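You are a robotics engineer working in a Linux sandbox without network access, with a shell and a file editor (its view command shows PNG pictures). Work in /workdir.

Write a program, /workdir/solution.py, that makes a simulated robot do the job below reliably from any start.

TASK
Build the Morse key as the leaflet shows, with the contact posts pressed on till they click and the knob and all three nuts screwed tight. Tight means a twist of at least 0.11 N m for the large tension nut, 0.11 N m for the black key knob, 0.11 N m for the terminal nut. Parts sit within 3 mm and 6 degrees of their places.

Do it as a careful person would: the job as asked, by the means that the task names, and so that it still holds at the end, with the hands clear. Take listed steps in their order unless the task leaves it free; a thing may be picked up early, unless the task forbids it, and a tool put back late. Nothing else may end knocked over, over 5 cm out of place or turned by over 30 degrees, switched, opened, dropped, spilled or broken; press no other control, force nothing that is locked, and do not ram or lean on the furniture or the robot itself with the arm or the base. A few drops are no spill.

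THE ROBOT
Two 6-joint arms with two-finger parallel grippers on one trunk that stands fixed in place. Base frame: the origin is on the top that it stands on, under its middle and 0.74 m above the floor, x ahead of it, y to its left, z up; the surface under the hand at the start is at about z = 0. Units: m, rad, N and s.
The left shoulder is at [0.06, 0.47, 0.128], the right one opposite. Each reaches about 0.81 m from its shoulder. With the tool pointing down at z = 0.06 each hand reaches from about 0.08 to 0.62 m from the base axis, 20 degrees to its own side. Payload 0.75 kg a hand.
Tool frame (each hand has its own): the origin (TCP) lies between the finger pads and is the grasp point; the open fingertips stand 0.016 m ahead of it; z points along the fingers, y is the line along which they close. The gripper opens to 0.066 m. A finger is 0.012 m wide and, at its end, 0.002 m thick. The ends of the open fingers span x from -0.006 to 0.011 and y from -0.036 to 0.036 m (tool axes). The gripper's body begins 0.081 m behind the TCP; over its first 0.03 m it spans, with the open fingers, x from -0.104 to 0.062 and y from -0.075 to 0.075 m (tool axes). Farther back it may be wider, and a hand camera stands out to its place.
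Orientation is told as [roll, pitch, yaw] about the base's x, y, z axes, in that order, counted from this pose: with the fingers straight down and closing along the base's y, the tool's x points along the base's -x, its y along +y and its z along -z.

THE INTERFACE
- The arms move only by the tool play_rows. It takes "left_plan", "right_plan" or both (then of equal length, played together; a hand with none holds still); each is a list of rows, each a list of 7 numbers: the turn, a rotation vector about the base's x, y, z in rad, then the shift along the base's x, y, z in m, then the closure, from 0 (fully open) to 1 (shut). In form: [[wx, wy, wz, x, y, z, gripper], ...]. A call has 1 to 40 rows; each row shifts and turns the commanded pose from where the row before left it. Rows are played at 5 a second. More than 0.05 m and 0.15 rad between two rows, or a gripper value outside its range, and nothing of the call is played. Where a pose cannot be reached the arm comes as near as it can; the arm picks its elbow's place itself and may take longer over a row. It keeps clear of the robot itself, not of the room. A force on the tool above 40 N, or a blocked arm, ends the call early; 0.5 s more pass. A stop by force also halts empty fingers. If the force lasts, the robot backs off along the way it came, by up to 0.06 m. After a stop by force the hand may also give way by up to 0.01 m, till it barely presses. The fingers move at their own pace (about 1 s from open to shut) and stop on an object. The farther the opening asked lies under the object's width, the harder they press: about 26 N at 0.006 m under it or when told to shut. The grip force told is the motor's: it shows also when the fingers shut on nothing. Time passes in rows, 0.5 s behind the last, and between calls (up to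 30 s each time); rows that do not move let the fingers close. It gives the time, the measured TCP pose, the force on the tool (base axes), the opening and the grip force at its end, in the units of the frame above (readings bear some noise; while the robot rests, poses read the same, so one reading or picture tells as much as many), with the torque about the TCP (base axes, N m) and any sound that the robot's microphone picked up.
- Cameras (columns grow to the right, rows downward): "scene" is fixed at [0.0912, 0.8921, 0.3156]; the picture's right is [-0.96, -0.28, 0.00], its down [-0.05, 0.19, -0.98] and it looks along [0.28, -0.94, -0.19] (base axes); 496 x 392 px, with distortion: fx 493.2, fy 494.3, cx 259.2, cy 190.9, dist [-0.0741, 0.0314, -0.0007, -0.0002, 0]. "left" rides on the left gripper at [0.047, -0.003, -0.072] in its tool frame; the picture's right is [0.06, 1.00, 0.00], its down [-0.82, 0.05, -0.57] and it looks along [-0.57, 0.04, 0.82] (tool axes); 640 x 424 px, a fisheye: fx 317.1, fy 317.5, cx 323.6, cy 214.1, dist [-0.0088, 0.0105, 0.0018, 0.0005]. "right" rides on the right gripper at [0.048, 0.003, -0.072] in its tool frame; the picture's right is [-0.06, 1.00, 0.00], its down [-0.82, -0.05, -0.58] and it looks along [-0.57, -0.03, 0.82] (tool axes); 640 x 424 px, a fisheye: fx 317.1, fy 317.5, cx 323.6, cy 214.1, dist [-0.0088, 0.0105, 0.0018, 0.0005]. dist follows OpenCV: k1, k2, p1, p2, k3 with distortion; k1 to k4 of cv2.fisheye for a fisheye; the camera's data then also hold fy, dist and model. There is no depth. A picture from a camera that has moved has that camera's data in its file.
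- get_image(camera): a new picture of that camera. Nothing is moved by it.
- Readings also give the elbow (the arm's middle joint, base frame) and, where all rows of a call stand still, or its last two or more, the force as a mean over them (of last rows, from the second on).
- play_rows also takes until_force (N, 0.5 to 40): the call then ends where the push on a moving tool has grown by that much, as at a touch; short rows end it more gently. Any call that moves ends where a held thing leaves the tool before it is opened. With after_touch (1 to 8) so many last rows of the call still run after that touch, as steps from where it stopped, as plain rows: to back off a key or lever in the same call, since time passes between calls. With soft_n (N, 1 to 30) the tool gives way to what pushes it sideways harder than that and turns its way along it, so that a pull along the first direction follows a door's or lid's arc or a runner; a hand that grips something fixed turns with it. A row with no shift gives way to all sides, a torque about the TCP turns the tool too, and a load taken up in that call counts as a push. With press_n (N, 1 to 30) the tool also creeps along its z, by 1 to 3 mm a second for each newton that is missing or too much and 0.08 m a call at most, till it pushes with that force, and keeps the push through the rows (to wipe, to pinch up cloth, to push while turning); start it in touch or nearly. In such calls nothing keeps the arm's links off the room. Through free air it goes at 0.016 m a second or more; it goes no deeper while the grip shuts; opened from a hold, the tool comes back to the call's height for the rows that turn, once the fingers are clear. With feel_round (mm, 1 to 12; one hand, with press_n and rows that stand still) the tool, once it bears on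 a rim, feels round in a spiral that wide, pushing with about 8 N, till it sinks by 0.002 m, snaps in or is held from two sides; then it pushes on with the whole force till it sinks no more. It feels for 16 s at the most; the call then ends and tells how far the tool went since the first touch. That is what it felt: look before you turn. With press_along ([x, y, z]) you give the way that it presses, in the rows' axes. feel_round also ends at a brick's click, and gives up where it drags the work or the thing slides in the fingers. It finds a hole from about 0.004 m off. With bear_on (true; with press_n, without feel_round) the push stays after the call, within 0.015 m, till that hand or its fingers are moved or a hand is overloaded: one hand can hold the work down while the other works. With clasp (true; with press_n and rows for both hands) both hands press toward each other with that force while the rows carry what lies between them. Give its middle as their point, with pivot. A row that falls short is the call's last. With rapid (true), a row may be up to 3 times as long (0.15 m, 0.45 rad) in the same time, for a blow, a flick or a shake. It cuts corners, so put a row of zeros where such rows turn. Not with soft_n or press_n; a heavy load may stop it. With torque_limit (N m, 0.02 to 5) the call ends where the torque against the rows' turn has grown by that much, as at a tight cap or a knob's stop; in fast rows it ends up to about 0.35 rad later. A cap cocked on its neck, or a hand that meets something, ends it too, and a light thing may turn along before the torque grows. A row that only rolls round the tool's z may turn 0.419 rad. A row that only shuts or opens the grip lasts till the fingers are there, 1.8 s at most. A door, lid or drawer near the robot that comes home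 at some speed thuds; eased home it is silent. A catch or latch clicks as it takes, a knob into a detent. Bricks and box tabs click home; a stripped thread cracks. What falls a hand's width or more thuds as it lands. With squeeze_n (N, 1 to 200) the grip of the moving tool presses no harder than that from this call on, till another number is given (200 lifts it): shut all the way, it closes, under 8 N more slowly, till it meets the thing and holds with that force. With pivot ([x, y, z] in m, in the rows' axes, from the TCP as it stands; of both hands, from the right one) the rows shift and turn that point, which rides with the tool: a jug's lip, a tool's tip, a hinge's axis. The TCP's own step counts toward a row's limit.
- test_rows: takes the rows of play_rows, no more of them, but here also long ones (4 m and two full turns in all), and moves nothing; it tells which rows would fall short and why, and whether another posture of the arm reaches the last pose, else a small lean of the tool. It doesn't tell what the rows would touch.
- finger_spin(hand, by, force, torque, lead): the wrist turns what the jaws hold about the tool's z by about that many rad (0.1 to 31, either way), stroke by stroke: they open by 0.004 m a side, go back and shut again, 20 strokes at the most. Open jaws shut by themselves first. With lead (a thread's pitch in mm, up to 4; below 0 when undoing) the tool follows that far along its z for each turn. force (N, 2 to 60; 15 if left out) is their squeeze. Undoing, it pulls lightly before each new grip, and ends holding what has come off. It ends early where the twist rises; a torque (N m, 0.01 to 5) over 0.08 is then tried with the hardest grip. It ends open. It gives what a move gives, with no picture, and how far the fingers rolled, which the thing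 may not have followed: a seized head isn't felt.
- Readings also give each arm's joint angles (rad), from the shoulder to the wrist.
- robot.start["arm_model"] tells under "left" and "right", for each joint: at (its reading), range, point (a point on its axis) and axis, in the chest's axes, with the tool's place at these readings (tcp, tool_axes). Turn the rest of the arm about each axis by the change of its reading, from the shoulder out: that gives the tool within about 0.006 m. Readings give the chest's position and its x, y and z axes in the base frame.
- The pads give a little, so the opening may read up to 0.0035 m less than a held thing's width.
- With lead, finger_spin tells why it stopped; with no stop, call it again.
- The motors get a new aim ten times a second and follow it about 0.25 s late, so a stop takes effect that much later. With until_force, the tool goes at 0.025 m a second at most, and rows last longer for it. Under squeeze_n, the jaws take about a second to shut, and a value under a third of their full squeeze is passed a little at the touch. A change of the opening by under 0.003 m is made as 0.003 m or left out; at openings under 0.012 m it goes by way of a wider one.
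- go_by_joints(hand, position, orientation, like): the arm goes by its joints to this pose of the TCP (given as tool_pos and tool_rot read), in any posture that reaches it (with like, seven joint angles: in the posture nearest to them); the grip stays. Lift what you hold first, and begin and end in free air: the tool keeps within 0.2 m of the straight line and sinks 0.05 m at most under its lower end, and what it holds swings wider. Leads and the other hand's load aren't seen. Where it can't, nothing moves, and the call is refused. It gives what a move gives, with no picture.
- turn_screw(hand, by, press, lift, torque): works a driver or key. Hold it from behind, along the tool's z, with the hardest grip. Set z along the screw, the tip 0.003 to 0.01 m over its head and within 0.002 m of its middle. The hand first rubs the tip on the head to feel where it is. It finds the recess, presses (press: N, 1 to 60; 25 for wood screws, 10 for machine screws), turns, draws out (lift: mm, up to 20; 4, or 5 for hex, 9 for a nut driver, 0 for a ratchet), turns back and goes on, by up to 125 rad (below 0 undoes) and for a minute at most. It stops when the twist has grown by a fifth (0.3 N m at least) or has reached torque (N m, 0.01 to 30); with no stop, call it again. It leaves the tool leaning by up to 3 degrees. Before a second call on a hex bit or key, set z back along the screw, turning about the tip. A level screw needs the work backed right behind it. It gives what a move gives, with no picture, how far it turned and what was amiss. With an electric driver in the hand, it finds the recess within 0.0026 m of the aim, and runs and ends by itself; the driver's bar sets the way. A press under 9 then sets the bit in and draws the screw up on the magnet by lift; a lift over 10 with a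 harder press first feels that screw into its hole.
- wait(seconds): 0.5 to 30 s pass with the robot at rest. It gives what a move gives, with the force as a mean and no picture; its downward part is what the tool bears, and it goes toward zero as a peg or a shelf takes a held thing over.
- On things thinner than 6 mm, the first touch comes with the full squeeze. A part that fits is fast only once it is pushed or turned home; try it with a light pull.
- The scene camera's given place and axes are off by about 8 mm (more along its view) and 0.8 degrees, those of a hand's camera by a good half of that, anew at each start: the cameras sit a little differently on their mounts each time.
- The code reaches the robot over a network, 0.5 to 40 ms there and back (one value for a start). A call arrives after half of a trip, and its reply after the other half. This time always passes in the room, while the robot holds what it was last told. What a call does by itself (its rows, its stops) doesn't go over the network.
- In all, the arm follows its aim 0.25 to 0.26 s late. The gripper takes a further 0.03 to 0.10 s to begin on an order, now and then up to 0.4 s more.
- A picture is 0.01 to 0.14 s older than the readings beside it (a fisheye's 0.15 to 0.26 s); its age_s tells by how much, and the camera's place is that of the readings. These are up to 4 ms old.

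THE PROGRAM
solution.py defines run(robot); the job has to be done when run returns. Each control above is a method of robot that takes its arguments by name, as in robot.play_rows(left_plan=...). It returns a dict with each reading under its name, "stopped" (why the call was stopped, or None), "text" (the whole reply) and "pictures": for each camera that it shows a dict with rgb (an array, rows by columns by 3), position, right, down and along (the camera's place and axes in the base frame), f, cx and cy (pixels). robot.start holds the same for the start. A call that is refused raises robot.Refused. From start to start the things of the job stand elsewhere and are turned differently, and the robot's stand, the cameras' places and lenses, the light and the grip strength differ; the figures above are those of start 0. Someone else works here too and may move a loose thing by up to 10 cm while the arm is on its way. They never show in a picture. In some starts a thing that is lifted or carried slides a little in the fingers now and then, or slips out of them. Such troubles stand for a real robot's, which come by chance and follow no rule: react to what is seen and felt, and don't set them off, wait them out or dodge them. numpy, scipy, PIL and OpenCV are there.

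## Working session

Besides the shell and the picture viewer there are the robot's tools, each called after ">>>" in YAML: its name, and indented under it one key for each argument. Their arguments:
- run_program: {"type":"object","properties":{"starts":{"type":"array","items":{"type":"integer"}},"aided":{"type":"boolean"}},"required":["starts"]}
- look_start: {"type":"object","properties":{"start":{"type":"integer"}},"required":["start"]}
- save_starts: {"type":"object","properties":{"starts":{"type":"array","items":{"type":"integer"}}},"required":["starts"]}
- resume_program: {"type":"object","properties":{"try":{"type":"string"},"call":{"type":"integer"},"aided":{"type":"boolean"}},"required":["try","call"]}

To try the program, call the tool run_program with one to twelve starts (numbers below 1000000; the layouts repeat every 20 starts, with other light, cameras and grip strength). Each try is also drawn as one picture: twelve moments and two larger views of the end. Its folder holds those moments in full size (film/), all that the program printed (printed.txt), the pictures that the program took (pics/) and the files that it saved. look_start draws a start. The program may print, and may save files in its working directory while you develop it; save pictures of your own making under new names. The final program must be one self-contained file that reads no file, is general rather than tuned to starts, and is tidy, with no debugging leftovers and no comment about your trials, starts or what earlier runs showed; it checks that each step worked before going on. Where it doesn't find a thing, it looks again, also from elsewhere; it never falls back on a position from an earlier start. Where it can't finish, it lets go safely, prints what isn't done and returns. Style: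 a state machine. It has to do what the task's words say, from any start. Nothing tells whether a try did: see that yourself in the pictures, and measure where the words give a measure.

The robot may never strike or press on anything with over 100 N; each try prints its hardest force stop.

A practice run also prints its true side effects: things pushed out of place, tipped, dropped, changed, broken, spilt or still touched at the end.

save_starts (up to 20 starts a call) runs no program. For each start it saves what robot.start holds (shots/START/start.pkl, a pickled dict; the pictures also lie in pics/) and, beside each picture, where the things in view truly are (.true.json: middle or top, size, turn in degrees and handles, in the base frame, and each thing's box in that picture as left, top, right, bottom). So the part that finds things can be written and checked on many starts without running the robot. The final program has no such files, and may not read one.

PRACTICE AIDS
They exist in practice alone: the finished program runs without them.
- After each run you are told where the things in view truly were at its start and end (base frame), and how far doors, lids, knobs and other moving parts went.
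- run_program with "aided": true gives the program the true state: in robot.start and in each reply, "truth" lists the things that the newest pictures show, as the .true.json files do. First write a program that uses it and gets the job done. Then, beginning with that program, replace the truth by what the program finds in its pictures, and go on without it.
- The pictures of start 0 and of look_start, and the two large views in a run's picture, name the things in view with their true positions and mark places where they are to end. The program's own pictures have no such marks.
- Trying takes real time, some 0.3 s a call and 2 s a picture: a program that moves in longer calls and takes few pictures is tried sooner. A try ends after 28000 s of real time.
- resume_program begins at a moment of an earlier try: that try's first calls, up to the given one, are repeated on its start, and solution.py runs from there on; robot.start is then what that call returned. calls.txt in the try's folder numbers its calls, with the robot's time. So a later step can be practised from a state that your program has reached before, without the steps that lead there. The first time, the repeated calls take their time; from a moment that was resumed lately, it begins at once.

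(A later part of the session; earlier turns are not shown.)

```bash
cd /workdir; cat src/d_arm.py src/e_kit.py src/k_bench.py
```

```text
# --------------------------------------------------------------------------
# An arm's kinematics
# --------------------------------------------------------------------------

MOVING_JOINTS = [0, 1, 3, 4, 5, 6]
TOOL_IN_WRIST = np.array([[0, 0, 1.0], [0, 1, 0], [-1, 0, 0]])
ELBOW_OFFSET = math.atan2(0.05955, 0.3)
LEAST_BEND = 0.25
LOWEST_ANGLES = np.array([-2.0, -0.7, 0.49, -2.4, 0.35, -2.9])
HIGHEST_ANGLES = np.array([2.0, 1.17, 2.75, 2.4, 2.02, 2.9])


class Arm:
    """Waist, shoulder, elbow and a spherical wrist; the left arm's angles are mirrored onto the right's."""

    def __init__(self, start, side):
        model = start["arm_model"][side]
        points = np.array(model["point"])
        mirror = math.copysign(1, model["axis"][0][2])
        self.signs = np.array([mirror, 1, 1, mirror, 1, mirror])
        self.shoulder = points[1] + start["chest position"]
        self.upper = norm(points[3] - points[1])
        self.fore = norm(points[5] - points[3])
        self.hand = norm(model["tcp"] - points[5])

    def angles(self, reading):
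        return np.array(reading)[MOVING_JOINTS] * self.signs

    def forward(self, q):
        """The tool's pose, and its turn and shift per radian of each joint."""
        waist = about(2, q[0])
        elbow = self.shoulder + self.upper * (waist @ about(1, q[1] + ELBOW_OFFSET))[:, 2]
        forearm = waist @ about(1, q[1] + q[2] - math.pi / 2)
        wrist = elbow + self.fore * forearm[:, 0]
        rolled = forearm @ about(0, q[3])
        hand = rolled @ about(1, q[4]) @ about(0, q[5])
        tcp = wrist + self.hand * hand[:, 0]
        axes = np.array([Z, waist[:, 1], waist[:, 1], forearm[:, 0], rolled[:, 1], hand[:, 0]])
        places = np.array([self.shoulder, self.shoulder, elbow, wrist, wrist, wrist])
        return pose(tcp, hand @ TOOL_IN_WRIST), np.vstack([axes.T, np.cross(axes, tcp - places).T])

    def backward(self, T):
        """The joint angles, elbow up, for one tool pose or many; what is out of reach is drawn nearer."""
        way = T[..., :3, 3] - self.hand * T[..., :3, 2] - self.shoulder
        level = np.hypot(way[..., 0], way[..., 1])
        span = np.clip(np.hypot(level, way[..., 2]), 0.05, (self.upper + self.fore) * math.cos(LEAST_BEND / 2))
        waist, rise = np.arctan2(way[..., 1], way[..., 0]), np.arctan2(way[..., 2], level)
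        upper = rise + np.arccos((self.upper ** 2 + span ** 2 - self.fore ** 2) / (2 * self.upper * span))
        fore = rise - np.arccos((self.fore ** 2 + span ** 2 - self.upper ** 2) / (2 * self.fore * span))
        W = np.swapaxes(about(2, waist) @ about(1, -fore), -1, -2) @ T[..., :3, :3] @ TOOL_IN_WRIST.T
        return np.stack([waist, math.pi / 2 - upper - ELBOW_OFFSET, upper - fore + ELBOW_OFFSET,
                         np.arctan2(W[..., 1, 0], -W[..., 2, 0]), np.arccos(np.clip(W[..., 0, 0], -1, 1)),
                         np.arctan2(W[..., 0, 1], W[..., 0, 2])], -1)

    def loads(self, q):
        """The weight's torque on shoulder and elbow."""
        elbow = 3.65 * np.sin(q[..., 1] + q[..., 2])
        return np.stack([elbow + 6.5 * np.sin(q[..., 1] + ELBOW_OFFSET), elbow], -1)

    def sag(self, q):
        """How far each joint's aim has to lie from where the joint is to rest."""
        return -np.array([0, 3.3e-3 * self.loads(q)[0], 5e-3, 0, 1.5e-3, 0])

    def play(self, q):
        """How far each joint's aim runs ahead before friction lets the joint follow."""
        return np.array([3.5, 10 + 1.3 * self.loads(q)[0], 7.5, 3, 5.5, 3.5]) * 1e-3
# --------------------------------------------------------------------------
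# The kit. Its frame lies on the table under the base's middle, x toward the terminals.
# --------------------------------------------------------------------------

BOARD_HALF = np.array([0.140, 0.300])
BOARD_TOP = 0.010
BASE_HALF = np.array([0.078, 0.052])
BASE_TOP = 0.0284
FRONT_PIN, REAR_PIN, ROD = (-42.3, 0), (50.5, 0), (-14.1, 0)
CRADLE_PINS = (14.1, -23.2), (14.1, 23.2)
LINE, EARTH = (58.5, -38.2), (58.5, 38.2)
LEVER_STUD, LEVER_HOLE, LEVER_AXLE = -62.3, -6.6, 21.5


def pin(at, low, top):
    return lathe([(2.4, low), (2.4, top - 2), (1.1, top)], at + (0,), count=18)


def rectangle(x, y, z):
    return [(-x, -y, z), (x, -y, z), (x, y, z), (-x, y, z)]


def cradle_shape():
    solids = block(-10, 10, -30, 30, 0, 7)
    for y0, y1 in ((-15.1, -7.1), (7.1, 15.1)):
        solids += block(-10, 10, y0, y1, 7, 22.2)
        for (x0, x1), (a, b) in (((-10, -3.3), (-8.15, -5.5)), ((3.3, 10), (5.5, 8.15))):
            solids += block(x0, x1, y0, y1, 22.2, 30.75)
            solids.append(Solid([(x0, y0, 30.75), (x1, y0, 30.75), (x1, y1, 30.75), (x0, y1, 30.75)],
                                [(a, y0, 33), (b, y0, 33), (b, y1, 33), (a, y1, 33)]))
    return Shape(solids, [rim(2.9, (0, y, 7)) for y in (-23.25, 23.25)])


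def lever_shape():
    solids = block(-70, 70, -5.9, 5.9, 0, 9.8, 3) + pin((LEVER_STUD, 0), 9.8, 24)
    return Shape(solids + lathe([(2.4, -17), (2.4, 17)], (LEVER_AXLE, 0, 5), Y, 18), [rim(3.5, (LEVER_HOLE, 0, 9.8))])


def turned_shape(profile, lower_hole, upper_hole):
    holes = [rim(r, (0, 0, z), way) for r, z, way in ((lower_hole, 0, -Z), (upper_hole, profile[-1][1], Z)) if r]
    return Shape(lathe(profile), holes)


def nut_shape(radius):
    return turned_shape([(5.85, 0), (5.85, 4.1), (radius, 4.1), (radius, 13)], 3.2, 2.58)


BOARD = Shape(block(-139.7, 139.7, -299.5, 299.5, 1.0, 10, 6))
BASE = Shape([Solid(rectangle(76.95, 51, 10), rectangle(78.2, 52.2, 25.6), 3),
              Solid(rectangle(78.2, 52.2, 25.6), rectangle(75.5, 49.5, 28.3), 3)])
BASE_FACE = Shape(block(-73, 73, -47, 47, 28, 28.4, 5))
FITTINGS = Shape(pin(FRONT_PIN, 33.9, 36) + pin(REAR_PIN, 33.9, 36) + pin(ROD, 61, 75.3)
                 + [s for at in CRADLE_PINS for s in pin(at, 36.9, 39)]
                 + [s for at in (LINE, EARTH)
                    for s in pin(at, 37.9, 50.8) + lathe([(7.95, 28.5), (7.95, 29.25)], at + (0,))])
MARKINGS = Shape(block(37, 45.5, -49, -27, 28, 28.5) + block(37, 45.5, 25, 51, 28, 28.5) + pin(ROD, 28.4, 61)
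                 + [s for at in (FRONT_PIN, REAR_PIN, LINE, EARTH) + CRADLE_PINS for s in pin(at, 28.4, 38)])
FIXTURES = Shape(block(-45, 45, 290, 298, 10, 24) + block(-45, 45, -298, -290, 10, 24)
                 + block(42, 48, -196, -156, 10, 18) + block(-48, -42, -196, -156, 10, 18)
                 + lathe([(9, 10), (9, 18)], (60, -240, 0)))
LABELS = Shape(block(-137, -123, 221, 294, 10, 10.2))
LEAFLET = Shape([Solid([(0, -210, 0), (60, -210, 0), (60, 210, 0), (0, 210, 0)],
                       [(125, -210, 265), (127, -210, 265), (127, 210, 265), (125, 210, 265)], 8)])
TRUNK = Shape([Solid(circle(80, 0 * Z, count=12), circle(80, 600 * Z, count=12), 20)])
SHOULDER = Shape([Solid(circle(105, 0 * Z, count=12), circle(105, 300 * Z, count=12), 20)])
GREY, BRASS, RED_PAINT, GREEN_PAINT, BROWN = range(5)


class Kind:
    """A kind of part; its frame lies in its underside, z up as it is fitted.

    It is gripped across y, where it is so wide, at one of the heights (the best comes first; all in mm).
    Its tone is its blueness and brightness against the board's; it may rest upright, on its side, head down or tilted.
    """

    def __init__(self, name, shape, paint, width, heights, most_lean=18,
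                 round_=True, two_way=False, tone=None, rests=()):
        self.name, self.shape, self.paint, self.tone = name, shape, paint, tone
        self.width, self.heights, self.most_lean = width * MM, np.array(heights) * MM, most_lean * DEG
        self.round, self.two_way, self.rests = round_, two_way, (0, 90) + (180,) * (not two_way) + rests
        self.height = shape.corners[:, 2].max()
        self.radius = np.hypot(*shape.corners[:, :2].T).max()
        self.middle = Z * (self.height / 2 if round_ else self.heights[0])
        self.points = shape.edges[::max(1, len(shape.edges) // 90), 0]
        self.end_for_end = pose(Z * self.height, about(0, math.pi))


COLLAR = turned_shape([(7.45, 0), (7.45, 9.8)], 2.7, 2.7)
POST = Kind("contact post", turned_shape([(7.05, 0), (7.05, 17), (3, 20)], 3.2, 0), GREY, 14, (10, 12.5, 8),
            most_lean=9, tone=(0.16, 0.15), rests=(143,))
SPRING = Kind("coil spring", turned_shape([(5.77, 0), (5.77, 20)], 4.3, 4.3), GREY, 12, (11, 14, 8),
              two_way=True, tone=(0.13, -0.2))
CRADLE = Kind("brass bearing cradle", cradle_shape(), BRASS, 30, (19, 22), round_=False)
RED = Kind("red collar", COLLAR, RED_PAINT, 15, (5.8, 7.3), two_way=True)
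GREEN = Kind("green collar", COLLAR, GREEN_PAINT, 15, (5.8, 7.3), two_way=True)
NUT = Kind("terminal nut", nut_shape(8.35), GREY, 16.7, (8.6, 10.3, 6.2), tone=(0.16, 0.15))
LEVER = Kind("brass key lever", lever_shape(), BRASS, 12, (6, 8), round_=False)
PLATE = Kind("brown finger plate", turned_shape([(20, 0), (20, 4.3)], 2.85, 2.85), BROWN, 40, (2, 4.7), two_way=True)
BUSH = Kind("white bush", turned_shape([(8.05, 0), (8.05, 7.8)], 2.65, 2.65), GREY, 16, (5.4, 6.6),
            two_way=True, tone=(0.09, 0.3))
KNOB = Kind("black key knob",
            turned_shape([(7.1, 0), (7.1, 11), (13.75, 13.8), (13.75, 22.8), (9.9, 26.7), (1, 28.3)], 3, 0),
            GREY, 27.5, (18.5, 20.5), tone=(0.17, -0.7), rests=(64,))
TENSION_NUT = Kind("large tension nut", nut_shape(10.78), BRASS, 21.5, (8.6, 10.3, 6.2))
LEVER_WITH_PLATE = Kind("lever with plate",
                        Shape(LEVER.shape.solids + lathe([(20, 9.8), (20, 14.1)], (LEVER_STUD, 0, 0))),
                        BRASS, 12, (6,), round_=False)


class Step:
    """A part's place on the base, the tip of what it goes over, and its thread's length (all in mm)."""

    def __init__(self, kind, at, level, tip, thread=0.0):
        self.kind, self.with_lever = kind, kind in (LEVER, PLATE, KNOB)
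        self.place = pose(np.array(at + (level,)) * MM)
        self.rise, self.thread = (tip - level) * MM, thread * MM


LEVER_STEP, KEY_STUD = Step(LEVER, (-7.4, 0), 48.3, 75.3), (-7.4 + LEVER_STUD, 0)
STEPS = [Step(POST, FRONT_PIN, 28.4, 36), Step(POST, REAR_PIN, 28.4, 36),
         Step(SPRING, ROD, 28.4, 75.3), Step(CRADLE, (14.1, 0), 28.4, 39),
         Step(RED, LINE, 30, 50.8), Step(GREEN, EARTH, 30, 50.8),
         Step(NUT, LINE, 40, 50.8, 4.8), Step(NUT, EARTH, 40, 50.8, 4.8),
         LEVER_STEP, Step(PLATE, KEY_STUD, 58.1, 72.3), Step(BUSH, ROD, 58, 75.3),
         Step(TENSION_NUT, ROD, 66, 75.3, 4.8), Step(KNOB, KEY_STUD, 62.5, 72.3, 4.8)]
# --------------------------------------------------------------------------
# What is known about the things on the table
# --------------------------------------------------------------------------

LEAST_SCORE, SURE_SCORE = 0.3, 0.5
LEVER_PLAY = np.array([0.5 * DEG, 0.4 * DEG, 2 * DEG, 0.7 * MM, 0.7 * MM, 0.3 * MM])


class Spot:
    """Something loose on the table, with its best pose and score as each kind of part of its paint."""

    def __init__(self, paint):
        self.paint, self.centre, self.direction = paint, None, 0.0
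        self.fits, self.kind, self.inspected = {}, None, False

    @property
    def pose(self):
        return self.fits[self.kind][1]

    def judge(self, views, kinds, terrain, least):
        """Tells whether it may be one of these kinds."""
        fits = {kind: recognise(views, kind, self.centre, self.direction, terrain)
                for kind in kinds if kind.paint == self.paint}
        self.fits = {kind: fit for kind, fit in fits.items() if fit[0] > least}
        self.kind = max(self.fits, key=lambda kind: fits[kind][0], default=None)
        return self.kind is not None

    def move_to(self, points):
        way = np.linalg.eigh(np.cov(points[:, :2].T))[1][:, 1]
        self.centre, self.direction = points.mean(0), math.atan2(way[1], way[0])

    def settle_as(self, kind):
        """Take the pose found for this kind as the spot's own."""
        T = self.fits[kind][1]
        way = T[:3, 2] if kind.round else T[:3, 0]
        self.kind, self.centre = kind, apply(T, kind.middle)
        if abs(way[2]) < 0.9:
            self.direction = math.atan2(way[1], way[0])

    @classmethod
    def of_part(cls, kind, T):
        spot = cls(kind.paint)
        spot.fits = {kind: (1.0, T)}
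        spot.settle_as(kind)
        return spot


class Bench:
    def __init__(self, calibration, hands):
        self.calibration, self.hands = calibration, hands
        self.leaflet, self.lever_play = flat_pose((BOARD_HALF[0] + 0.02, 0, 0)), np.eye(4)
        self.spots, self.fitted, self.clutter = [], [], []
        self.room, self.stray = None, None

    def surroundings(self):
        shoulders = [self.calibration.robot() @ pose(hand.arm.shoulder * (1, 1, 0)) for hand in self.hands]
        return [(LEAFLET, self.leaflet), (LABELS, np.eye(4))] + [(SHOULDER, T) for T in shoulders]

    def furnish(self):
        still = [(shape, np.eye(4)) for shape in [BOARD, FIXTURES] + self.clutter]
        self.room = Terrain(still + self.surroundings() + [(TRUNK, self.calibration.robot())])

    def seat(self, step):
        return self.calibration.base() @ (self.lever_play if step.with_lever else np.eye(4)) @ step.place

    def mounted(self):
        """The shapes of the fitted parts, with their poses."""
        return [(step.kind.shape, self.seat(step)) for step in self.fitted]

    def ground(self):
        return Terrain([(BASE, self.calibration.base())], self.room)

    def terrain(self, without=None):
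        key = [(shape, self.calibration.base()) for shape in (BASE, FITTINGS)] + self.mounted()
        return Terrain(key + [(spot.kind.shape, spot.pose) for spot in self.spots if spot is not without], self.room)

    def study(self, view, screens=()):
        """Measure a picture's camera pose and sort its paints."""
        view.hand.mask_fingers(view)
        register(view, self.mounted() + list(screens))
        self.paint(view)
        return view

    def paint(self, view):
        white = board_tone(view)
        view.hand.white = view.hand.white if white is None else white
        base = self.calibration.base()
        known = self.surroundings() + [(FITTINGS, base), (MARKINGS, base)] + self.mounted()
        sort_paints(view, view.hand.white, known, base)

    def follow_lever(self, view, screens):
        """The fitted lever has some play, so its pose is measured anew."""
        base, place = self.calibration.base(), LEVER_STEP.place
        kind = LEVER_WITH_PLATE if any(step.kind is PLATE for step in self.fitted) else LEVER
        screens = screens + [(step.kind.shape, self.seat(step)) for step in self.fitted if not step.with_lever]
        trials = [fit_part([view], kind, base @ place, LEVER_PLAY, (8, 5, 3), screens, np.r_[Z * yaw * DEG, 0, 0, 0])
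                  for yaw in (0, -3, 3)]
        found, _, support = max(trials, key=lambda trial: trial[2])
        if support > 0.35:
            self.lever_play = inverse(base) @ found @ inverse(place)

    def on_base(self, points):
        return (np.abs(apply(inverse(self.calibration.base()), points)[..., :2]) < BASE_HALF).all(-1)

    def blobs(self, views, ground):
        """The base's top is searched only while a part has gone astray."""
        return find_blobs(views, ground, lambda points: ~self.on_base(points) | (self.stray is not None))

    def review(self, spot, views, kinds, least):
        """Judge a spot again from close views; tells whether a part is still there."""
        ground = self.ground()
        near = [points for paint, points in self.blobs(views, ground) if paint == spot.paint and len(points) < 1600
                and np.linalg.norm((points - spot.centre)[:, :2], axis=1).min() < 0.012]
        if near:
            points = min(near, key=lambda points: norm((points.mean(0) - spot.centre)[:2]))
            if norm((points.mean(0) - spot.centre)[:2]) > 0.006 or spot.kind is LEVER:
                spot.move_to(points)
        spot.inspected = bool(near) and spot.judge(views, kinds, ground, least)
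        if spot.inspected:
            spot.settle_as(spot.kind)
            self.spots = [other for other in self.spots if other is spot or norm(other.centre - spot.centre) > 0.008]
        return spot.inspected

    def take_stock(self, views, kinds):
        """Find all loose parts of these kinds; large things of a part's paint are kept as clutter."""
        self.spots, self.clutter = [], []
        self.furnish()
        ground = self.ground()
        for paint, points in sorted(self.blobs(views, ground), key=lambda blob: -len(blob[1])):
            spot = Spot(paint)
            spot.move_to(points)
            likely = [self.stray] if self.on_base(spot.centre) else kinds
            if len(points) > 800:
                outline = cv2.convexHull(np.float32(points[:, :2] / MM))[:, 0]
                if paint != GREY:
                    self.clutter.append(Shape([Solid(np.insert(outline, 2, 0, 1), np.insert(outline, 2, 70, 1), 50)]))
            elif all(likely) and not self.on_lever(spot) and spot.judge(views, likely, ground, LEAST_SCORE):
                self.spots.append(spot)
        self.furnish()

    def add_fitted(self, step, T):
        if step.kind is LEVER:
            self.lever_play = inverse(self.calibration.base()) @ T @ inverse(step.place)
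        self.fitted.append(step)
        self.spots, self.stray = [spot for spot in self.spots if not self.on_base(spot.centre)], None

    def on_lever(self, spot):
        """Whether a spot is only the loose lever's axle or stud."""
        steel = grid(LEVER_AXLE, (-12, 12), 5).tolist() + [np.array([LEVER_STUD, 0, 15]) * MM]
        return any(np.linalg.norm((apply(s.pose, steel) - spot.centre)[:, :2], axis=1).min() < 0.009
                   for s in self.spots if s.kind is LEVER)

    def assign(self, kinds):
        """Share the spots out among the parts still wanted; returns the spots of each part or None."""
        scores = np.array([[spot.fits.get(kind, (LEAST_SCORE,))[0] for spot in self.spots] for kind in kinds])
        found = [None] * len(kinds)
        for k, i in zip(*linear_sum_assignment(scores, maximize=True)):
            if scores[k, i] > LEAST_SCORE:
                found[k] = self.spots[i]
                found[k].settle_as(kinds[k])
        return found
```

```bash
cd /workdir; cat src/j_plan.py src/i_room.py src/g_scene.py
```

```text
# --------------------------------------------------------------------------
# Planning: how to take a part, and whether it can go straight to its place
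# --------------------------------------------------------------------------

FIT, STAND, LAY = range(3)
ONE_MORE_PASS = 7.0
ROOMY, WIDE, NARROW = 0.016, 0.011, 0.007


def spins(count, axis=2):
    return pose(R=about(axis, np.arange(count) * 2 * math.pi / count))


def hold_at(point, lean, yaw=0.0, depth=3.5):
    """The tool's pose in a part's frame, with the pads round a point of it and the tips so far (mm) past it."""
    return pose(point, tool_axes(yaw, lean)) @ pose(-np.array([1.5 + 1.7 * abs(math.sin(lean)), 0, 16 - depth]) * MM)


def holds(kind):
    """All ways to hold a part, with their leans, widths and costs; a short, stiff one may also be taken by its ends."""
    found = []
    along = [(x * MM, yaw) for x in (-3, -8, 2, -14, 7) for yaw in (0, math.pi)] if kind is LEVER else [(0, 0)]
    for lean in np.r_[np.arange(-180, 180, 6), -3, 3] * DEG:
        for (x, yaw), (rank, height) in itertools.product(along, enumerate(kind.heights)):
            for depth, extra in [(3.5, 0), (1.5, 2)][:1 + int(abs(math.sin(lean)) > 0.5)]:
                cost = 0.6 * rank + extra + (x / 0.01) ** 2 + min(1, (lean / (12 * DEG)) ** 2)
                found.append((hold_at((x, 0, height), lean, yaw, depth), lean, kind.width, cost))
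    if kind in (POST, RED, GREEN, NUT, BUSH, TENSION_NUT):
        for yaw, (depth, extra) in itertools.product((-math.pi / 2, math.pi / 2), [(3.5, 4), (2, 6)]):
            hold = pose(kind.middle, about(1, -math.pi / 2)) @ hold_at(0 * X, 0, yaw, depth)
            found.append((hold, math.pi / 2, kind.height, extra))
    return [np.array(column) for column in zip(*found)]


def same_poses(kind, T):
    """The poses that put a part's shape just where T does."""
    if not kind.round:
        return T @ spins(1 if kind is LEVER else 2)
    if abs(T[2, 2]) < 0.99:
        T = T @ pose(R=about(2, math.atan2(T[2, 1], T[2, 0])))
    poses = T @ spins(36)
    return np.concatenate([poses, poses @ kind.end_for_end]) if kind.two_way else poses


Move = collections.namedtuple("Move", "cost hand part hold width gap goal purpose")
NO_MOVE = Move(np.inf, *[None] * 7)


class Planner:
    """Chooses one pass for a part: onto its seat, or to a free spot, standing or lying, to be taken again."""

    def __init__(self, hands, terrain, kind, seat, rise):
        self.hands, self.terrain, self.kind, self.rise = hands, terrain, kind, rise
        self.holds, self.leans, self.widths, self.hold_costs = holds(kind)
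        self.seat_turns, self.choices = same_poses(kind, np.eye(4))[:36], None
        self.seats = seat @ self.seat_turns
        upright, barred = np.abs(self.leans) <= kind.most_lean + 1e-6, np.full(len(self.seats), np.inf)
        self.seat_costs = {hand: np.array([self.seat_cost(hand, hold) if fit else barred
                                           for hold, fit in zip(self.holds, upright)]) for hand in hands}

    def cost(self, hand, tools, opening, bias=0.0, most=400):
        """What speaks against each tool pose; only the most promising are tried for room."""
        cost = np.where(tools[..., 2, 2] < -0.5, bias + np.square(tools[..., 2, 1] / 0.25), np.inf)
        hopeful = np.isfinite(cost) & (np.abs(tools[..., 2, 1]) < 0.63)
        cost[~hopeful] = np.inf
        cost[hopeful] += hand.strain(tools[hopeful])
        flat = cost.reshape(-1)
        order = np.argsort(flat)[:np.isfinite(flat).sum()]
        flat[order[most:]] = np.inf
        for some in np.array_split(order[:most], 1 + min(most, len(order)) // 400):
            flat[some] += self.terrain.crowding(tools.reshape(-1, 4, 4)[some], *hand_points(opening))
        return cost

    def seat_cost(self, hand, hold):
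        tools = self.seats @ hold
        over_pin = shifted(tools, Z * (self.rise + 0.004))
        return self.cost(hand, tools, self.kind.width + NARROW, hand.strain(over_pin) / 2)

    def free_spots(self, turns, near):
        """Poses of the part, turned in these ways, on bare stretches of the board; those far from near cost more."""
        places = grid(np.arange(-112, 113, 28), np.arange(-270, 271, 30), 0)
        lowest = (self.kind.shape.corners @ turns[:, 2, :3].T).min(0)
        resting = Z * (BOARD_TOP - lowest)[:, None] - turns[:, :3, :3] @ self.kind.middle * (1, 1, 0)
        poses = shifted(turns, places[:, None] + resting).reshape(-1, 4, 4)
        points = self.kind.points[::3] @ np.swapaxes(poses[:, :3, :3], 1, 2) + poses[:, None, :3, 3]
        bare = (self.terrain.padded[3][self.terrain.cells(points)] < BOARD_TOP + (MARGINS[3][1] + 0.1) * MM).all(1)
        poses = poses[bare & (np.abs(points[..., :2]) < BOARD_HALF - 0.012).all((1, 2))]
        return poses, 4 * (np.linalg.norm(poses[:, :2, 3] - near[:2], axis=1) + np.linalg.norm(poses[:, :2, 3], axis=1))

    def onward_cost(self, poses, leans, hand_costs):
        """The cost of taking the part again from each of these poses with one of these leans."""
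        again = np.array([hold_at(Z * self.kind.heights[0], lean, yaw) for lean, yaw in leans])
        return np.min([self.cost(hand, poses[:, None] @ again, self.kind.width + WIDE, extra, 4000).min(1)
                       for hand, extra in hand_costs.items()], 0)

    def goals(self, near):
        """For standing and for lying: the poses to choose from, and what is still to come from each."""
        kind = self.kind
        fitting = {hand: (costs.min(1) + self.hold_costs).min() for hand, costs in self.seat_costs.items()}
        poses, costs = self.free_spots(spins(1 if kind.round else 12), near)
        upright = [(0, k * math.pi / 4) for k in range(0, 8, 1 if kind.round else 4)]
        costs += ONE_MORE_PASS + self.onward_cost(poses, upright, fitting)
        if kind.round:
            poses, costs = (poses[:, None] @ spins(18)).reshape(-1, 4, 4), np.repeat(costs, 18)
        goals = {STAND: (poses, costs)}
        if kind not in (LEVER, PLATE):
            poses, costs = self.free_spots(spins(12) @ pose(R=about(1, math.pi / 2)), near)
            standing = {hand: min(cost, min(fitting.values()) + 2) for hand, cost in fitting.items()}
            costs += 2 * ONE_MORE_PASS + 2 + self.onward_cost(poses, [(-38 * DEG, math.pi), (52 * DEG, 0)], standing)
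            goals[LAY] = (np.concatenate([poses, poses @ spins(2)[1]]), np.tile(costs, 2))
        return goals

    def fitting(self, move, seat_costs):
        """The move that takes the part, so gripped, to its seat; its goal counts from the seat."""
        return move._replace(cost=move.cost + seat_costs.min(), goal=self.seat_turns[seat_costs.argmin()], purpose=FIT)

    def putting_down(self, move, best):
        """A move that takes the part, so gripped, to a free spot, if it is better than the best so far."""
        self.choices = self.choices or self.goals(move.part[:3, 3])
        for purpose, (poses, onward) in self.choices.items():
            for drop, extra in ((0.5 * MM, 0), (2.5 * MM, 1.5)):
                bias = np.where(move.cost + extra + onward < best.cost, move.cost + extra + onward, np.inf)
                costs = self.cost(move.hand, shifted(poses @ move.hold, Z * drop), move.width + NARROW, bias, 150)
                if len(costs) and costs.min() < best.cost:
                    goal = shifted(poses[costs.argmin()], Z * drop)
                    best = move._replace(cost=costs.min(), goal=goal, purpose=purpose)
        return best

    def plan(self, T, whim):
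        """The best pass for the part at pose T; whim(count) stirs the costs after passes that failed."""
        parts = same_poses(self.kind, T)
        takes, gaps = [], [(WIDE, 0), (NARROW, 1)]
        for hand, width, (gap, extra) in itertools.product(self.hands, np.unique(self.widths), gaps):
            some = np.flatnonzero(self.widths == width)
            bias = self.hold_costs[some] + extra + whim(len(some))
            costs = self.cost(hand, parts[:, None] @ self.holds[some], width + gap, bias, 4000)
            takes += [(Move(cost.min(), hand, parts[cost.argmin()], self.holds[k], width, gap, None, None), k)
                      for k, cost in zip(some, costs.T) if np.isfinite(cost.min())]
        takes.sort(key=lambda take: take[0].cost)
        direct = [self.fitting(move, self.seat_costs[move.hand][k]) for move, k in takes]
        best = min([NO_MOVE] + direct, key=lambda move: move.cost)
        least, tried = min(costs.min() for costs in self.seat_costs.values()) + ONE_MORE_PASS, set()
        for move, k in takes:
            if move.cost + least < best.cost and (move.hand, k) not in tried:
                tried.add((move.hand, k))
                best = self.putting_down(move, best)
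        return best

    def plan_on(self, move, may_fit):
        """The best way on for a part that is in the hand already."""
        move = move._replace(cost=0.0)
        may_fit = may_fit and angle_between(move.hold[:3, 2], -Z) < self.kind.most_lean + 5 * DEG
        return self.putting_down(move, self.fitting(move, self.seat_cost(move.hand, move.hold)) if may_fit else NO_MOVE)


def between_fingers(kind, held):
    """A part's pose in the tool's frame once the shut fingers have centred it and squared it up."""
    grip = apply(inverse(held), PADS) * ((0, 0, 1) if kind.round else (1, 0, 1))
    if not kind.round:
        facing = held[:3, 1] * np.sign(held[1, 1])
    elif abs(held[1, 2]) > 0.7:
        grip, facing = kind.middle, held[:3, 2] * np.sign(held[1, 2])
    else:
        facing = unit(Y - held[:3, 2] * held[1, 2])
    return pose(apply(held, grip) * (1, 0, 1), turn_onto(facing, Y) @ held[:3, :3]) @ pose(-grip)


def upright_tool(hand, point, roll):
    """A pose at a point with the last joint at roll, as nearly upright as the arm's reach allows."""
    outward = unit((point - apply(hand.calibration.robot(), hand.arm.shoulder)) * (1, 1, 0))
    for lean in np.arange(12) * DEG:
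        T = pose(point, tool_axes(math.atan2(outward[1], outward[0]), lean))
        q = hand.angles(T @ pose(-PADS))
        if hand.calibration.true_angles(hand, q)[2] > 0.58:
            break
    return T @ pose(R=about(2, roll - q[5]))


def outlook(hands, terrain, centre, wish, distance, in_use):
    """A hand, and a pose from which its camera sees a point as nearly as may be from the wished direction."""
    turns = np.array([about(2, yaw) @ about(0, side * DEG) @ tool_axes(0, lean * DEG)
                      for yaw in np.arange(18) * math.pi / 9
                      for side in (0, -20, 20) for lean in (-30, -15, 0, 12, 24, 36)])
    tools = pose(centre, turns) @ pose(-Z * distance)
    options = []
    for hand in hands:
        eye = hand.mount[:3, 3] - Z * distance
        sight = Z * distance + np.outer(np.linspace(0.3, 0.9, 12), eye)
        points, margins = hand_points(OPEN)
        cost = (hand.strain(tools) + 6 * (1 - turns @ unit(eye) @ unit(wish)) + np.square(turns[:, 2, 1] / 0.5)
                + terrain.crowding(tools, np.vstack([points, sight]), np.full(len(points) + len(sight), 2))
                + 0.08 * np.abs(hand.calibration.rough_angles(hand, tools) - hand.q).sum(1))
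        options.append((cost.min() + 0.7 * (hand is not in_use), hand, tools[cost.argmin()]))
    return min(options, key=lambda option: option[0])[1:]
# --------------------------------------------------------------------------
# Room for the hand: the heights of things, and ways over them
# --------------------------------------------------------------------------

# What to keep clear sideways and upward (mm). Each point of the hand needs one margin and would like the next.
MARGINS = [(1, 0.8), (3, 1.8), (6, 4), (12, 9)]


def grid(xs, ys, zs):
    return np.stack(np.meshgrid(xs, ys, zs), -1).reshape(-1, 3) * MM


def finger_points():
    rows = []
    for back in (0, 3, 7, 12, 18, 25, 33, 42, 52, 62, 72):
        share = back / 72
        xs = np.linspace(-1.8 - 25.5 * share, 8.3 + 15 * share, 3 if back < 10 else 4)
        rows.append(grid(xs, (7 * share, 1.15 + 29.5 * share), 16 - back))
    return np.vstack(rows + [grid((17, 27), (7, 18, 29), (-39, -49))])


FINGER_POINTS = finger_points()
BODY_POINTS = np.vstack([grid((-32, -2, 28), np.linspace(-75, 75, 9), (-76, -110)),
                         grid((45, 67), (-16, 0, 16), (-70, -95)),
                         grid(np.linspace(-110, -50, 5), (-24, -8, 8, 24), -100),
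                         grid(-110, (-24, 0, 24), (-125, -150)),
                         grid((-45, 45), (-45, 0, 45), (-150, -200, -250))])


def hand_points(gap):
    """Points on the hand, and the margin that each needs."""
    side = FINGER_POINTS + Y * gap / 2
    points = np.vstack([side, side * (1, -1, 1), BODY_POINTS])
    return points, np.digitize(-points[:, 2], (-0.006, 0.019))


class Terrain:
    """The heights of things over the table, a millimetre to a cell."""

    CORNER, SIZE = np.array([-0.47, -0.55]), np.array([810, 1100])

    def __init__(self, things, beneath=None):
        self.heights = np.zeros(self.SIZE, np.float32) if beneath is None else beneath.heights.copy()
        for shape, T in things:
            for solid in shape.solids:
                self._add(solid, T)
        self.padded = np.array([np.float16(cv2.dilate(self.heights, np.ones((2 * side + 1,) * 2, np.uint8)) + up * MM)
                                for side, up in MARGINS])

    def _add(self, solid, T):
        cells = np.array(self.cells(apply(T, solid.corners)))
        (i0, j0), (i1, j1) = cells.min(1), cells.max(1) + 1
        x, y = (np.ogrid[i0:i1, j0:j1][k] * MM + self.CORNER[k] + MM / 2 for k in (0, 1))
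        top, bottom = np.inf, -np.inf
        for normal, spot in zip(solid.normals @ T[:3, :3].T, apply(T, solid.spots)):
            slope = normal[2] if abs(normal[2]) > 1e-6 else 1e-6
            level = (normal @ spot - normal[0] * x - normal[1] * y) / slope
            top, bottom = (np.minimum(top, level), bottom) if slope > 0 else (top, np.maximum(bottom, level))
        self.heights[i0:i1, j0:j1] = np.maximum(self.heights[i0:i1, j0:j1], np.where(top >= bottom, top, 0))

    def cells(self, points):
        return tuple(((points[..., k] - self.CORNER[k]) / MM).astype(int).clip(0, self.SIZE[k] - 1) for k in (0, 1))

    def under(self, points):
        return self.heights[self.cells(points)].astype(float)

    def depths(self, poses, points, margins):
        """How deep each point reaches into its margin, for each pose."""
        world = points @ np.swapaxes(poses[:, :3, :3], 1, 2) + poses[:, None, :3, 3]
        return self.padded[(margins,) + self.cells(world)] - world[..., 2]

    def crowding(self, poses, points, margins):
        """A cost for each pose: small where wished margins are missing, large where needed ones are."""
        needed, wished = self.depths(poses, points, margins).max(1), self.depths(poses, points, margins + 1)
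        lacking = sum(np.clip(wished[:, margins == k].max(1) / (2 * MM), 0, 1) for k in set(margins))
        return lacking + (needed > 0) * (15 + needed / MM)

    def unrest(self, kind, T):
        """A penalty for a part that floats or sinks in."""
        points = apply(T, kind.points)
        under = np.array([self.under(points + 1.5 * MM * way) for way in (X, -X, Y, -Y)])
        floating, sunk = (points[:, 2] - under.max(0)).min(), (under.min(0) - points[:, 2]).max()
        return np.clip(25 * (max(floating, sunk) - MM), 0, 0.2)


def travel(hand, goal, terrain, load=np.zeros((0, 3))):
    """Move to a pose by the shortest of a few ways that keeps hand and load clear; tells whether it arrived."""
    def angles(T, height):
        return np.clip(hand.angles(shifted(T, Z * max(0, height - T[2, 3]))), LOWEST_ANGLES - 0.1, HIGHEST_ANGLES + 0.1)

    points = np.vstack([hand_points(max(hand.gap, OPEN * (1 - hand.closure)))[0], load])
    best = (np.inf, None)
    for height in (0, 0.06, 0.085, 0.11, 0.135, 0.17, 0.21):
        risen = angles(hand.tool, height) if height > hand.tool[2, 3] else hand.q
        stops = [hand.q, risen, angles(goal, height), angles(goal, 0)]
        path, cost = [], 0.0
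        for a, b in zip(stops, stops[1:]):
            if norm(b - a) < 1e-6:
                continue
            fine = np.linspace(a, b, int(np.abs(b - a)[:5].sum() / 0.04 + abs(b - a)[5] / 0.2) + 3)
            poses = np.array([hand.calibration.tool(hand, q) for q in fine])
            steps = np.array([step_between(A, B) for A, B in zip(poses, poses[1:])])
            rows = np.r_[0, (np.linalg.norm(steps.reshape(-1, 2, 3), axis=2) / (0.13, 0.036)).max(1).cumsum()]
            evenly = np.linspace(0, rows[-1], math.ceil(rows[-1]) + 1)[1:]
            path += [a + (b - a) * share for share in np.interp(evenly, rows, np.linspace(0, 1, len(rows)))]
            depths = [terrain.depths(poses, points, np.full(len(points), k)).max(1)[1:] > 0 for k in (1, 3)]
            cost += (1 + 2000 * depths[0] + 60 * depths[1]) @ np.diff(rows)
        best = min(best, (cost, path), key=lambda option: option[0])
        if cost < 1.01 * len(path):
            break
    path = best[1]
    if path:
        before = path[-2] if len(path) > 1 else hand.q
        hand.drive(path[:-1] + [0.3 * before + 0.7 * path[-1], path[-1]], rest=2)
    return norm(hand.tool[:3, 3] - goal[:3, 3]) < 0.02
# --------------------------------------------------------------------------
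# Finding the kit, and the camera's pose from it
# --------------------------------------------------------------------------


def locate_board(views):
    """The board's x, y and turn in the frame of the cameras' poses."""
    cell, half = 0.005, 130
    axis = (np.arange(2 * half + 1) - half) * cell
    x, y = np.meshgrid(axis, axis, indexing="ij")
    green, dark = np.zeros(x.shape, np.float32), np.zeros(x.shape, np.float32)
    for view in views:
        pixels = view.project(np.stack([x + 0.35, y, np.full(x.shape, 0.015)], -1))
        shown = view.shows(pixels) & (np.abs(x) < 0.25)
        colour = view.sample(view.rgb, pixels) + 4.0
        hue, light = np.log(colour[..., 1] / colour[..., 0]), np.log(colour.mean(-1))
        if shown.sum() > 200:
            green += shown * np.clip((hue - np.mean(np.percentile(hue[shown], (20, 90)))) / 0.08, -1, 1)
            dark += shown * np.clip((np.median(light[shown]) - light) / 0.4, 0, 1)
    best = (-np.inf, None)
    x, y = x[50:-50, 50:-50], y[50:-50, 50:-50]
    for angle in np.arange(-20, 21, 4) * DEG:
        along = np.abs(x * math.cos(angle) + y * math.sin(angle))
        across = np.abs(y * math.cos(angle) - x * math.sin(angle))
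        on_board = np.maximum(along - BOARD_HALF[0], across - BOARD_HALF[1])
        on_base = np.maximum(along - BASE_HALF[0], across - BASE_HALF[1])
        edge = np.sign(on_board) * (np.abs(on_board) < 0.04)
        spot = 3.0 * (on_base < 0) - 1.5 * ((on_base > 0) & (on_base < 0.04))
        score = sum(cv2.matchTemplate(image, pattern.astype(np.float32), cv2.TM_CCORR)
                    for image, pattern in ((green, edge), (dark, spot)))
        i, j = np.unravel_index(score.argmax(), score.shape)
        best = max(best, (score[i, j], (0.35 + (i - 50) * cell, (j - 50) * cell, angle)))
    return best[1]


def register(view, screens=()):
    """Measure the poses of hand and base from a picture; screens are shapes that may hide the edges."""
    hand, calibration = view.hand, view.hand.calibration
    H = calibration.expect(hand, view.q)
    expected = H @ calibration.cover @ H.T
    tool, base = calibration.tool(hand, view.q), calibration.numbers[BASE_PLACE].copy()
    variance = np.diag(expected)
    doubt = math.sqrt(variance[3:8].sum()) / max(0.08, (tool @ hand.mount)[2, 3]) + math.sqrt(variance[:3].sum())
    spans = [span for span in (70, 30, 12) if span < 5 * doubt * view.focal[0]] + [6, 3]

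    def place(x):
        local = inverse(moved(tool, x[:6]) @ hand.mount)
        return [local] + [local @ flat_pose(base + x[6:])] * 2

    def probe(poses, span):
        hiding = [(shape, poses[0] @ T) for shape, T in screens]
        pins = np.full(len(FITTINGS.edges), span < 15)
        return [Probes(view, BOARD, poses[0], span, greener_outside, hiding + [(BASE, poses[1]), (FIXTURES, poses[0])]),
                Probes(view, BASE, poses[1], span, darker_inside, hiding + [(FITTINGS, poses[1])]),
                Probes(view, FITTINGS, poses[1], span, brighter_inside, hiding, pins)]

    step, cover, support = adjust(probe, place, np.zeros(9), expected, spans)
    support = np.concatenate(support)
    sound = len(support) > 20 and support.mean() > 0.4
    if sound:
        calibration.learn(H, step, cover)
    view.camera = calibration.tool(hand, view.q) @ hand.mount
    return sound
```

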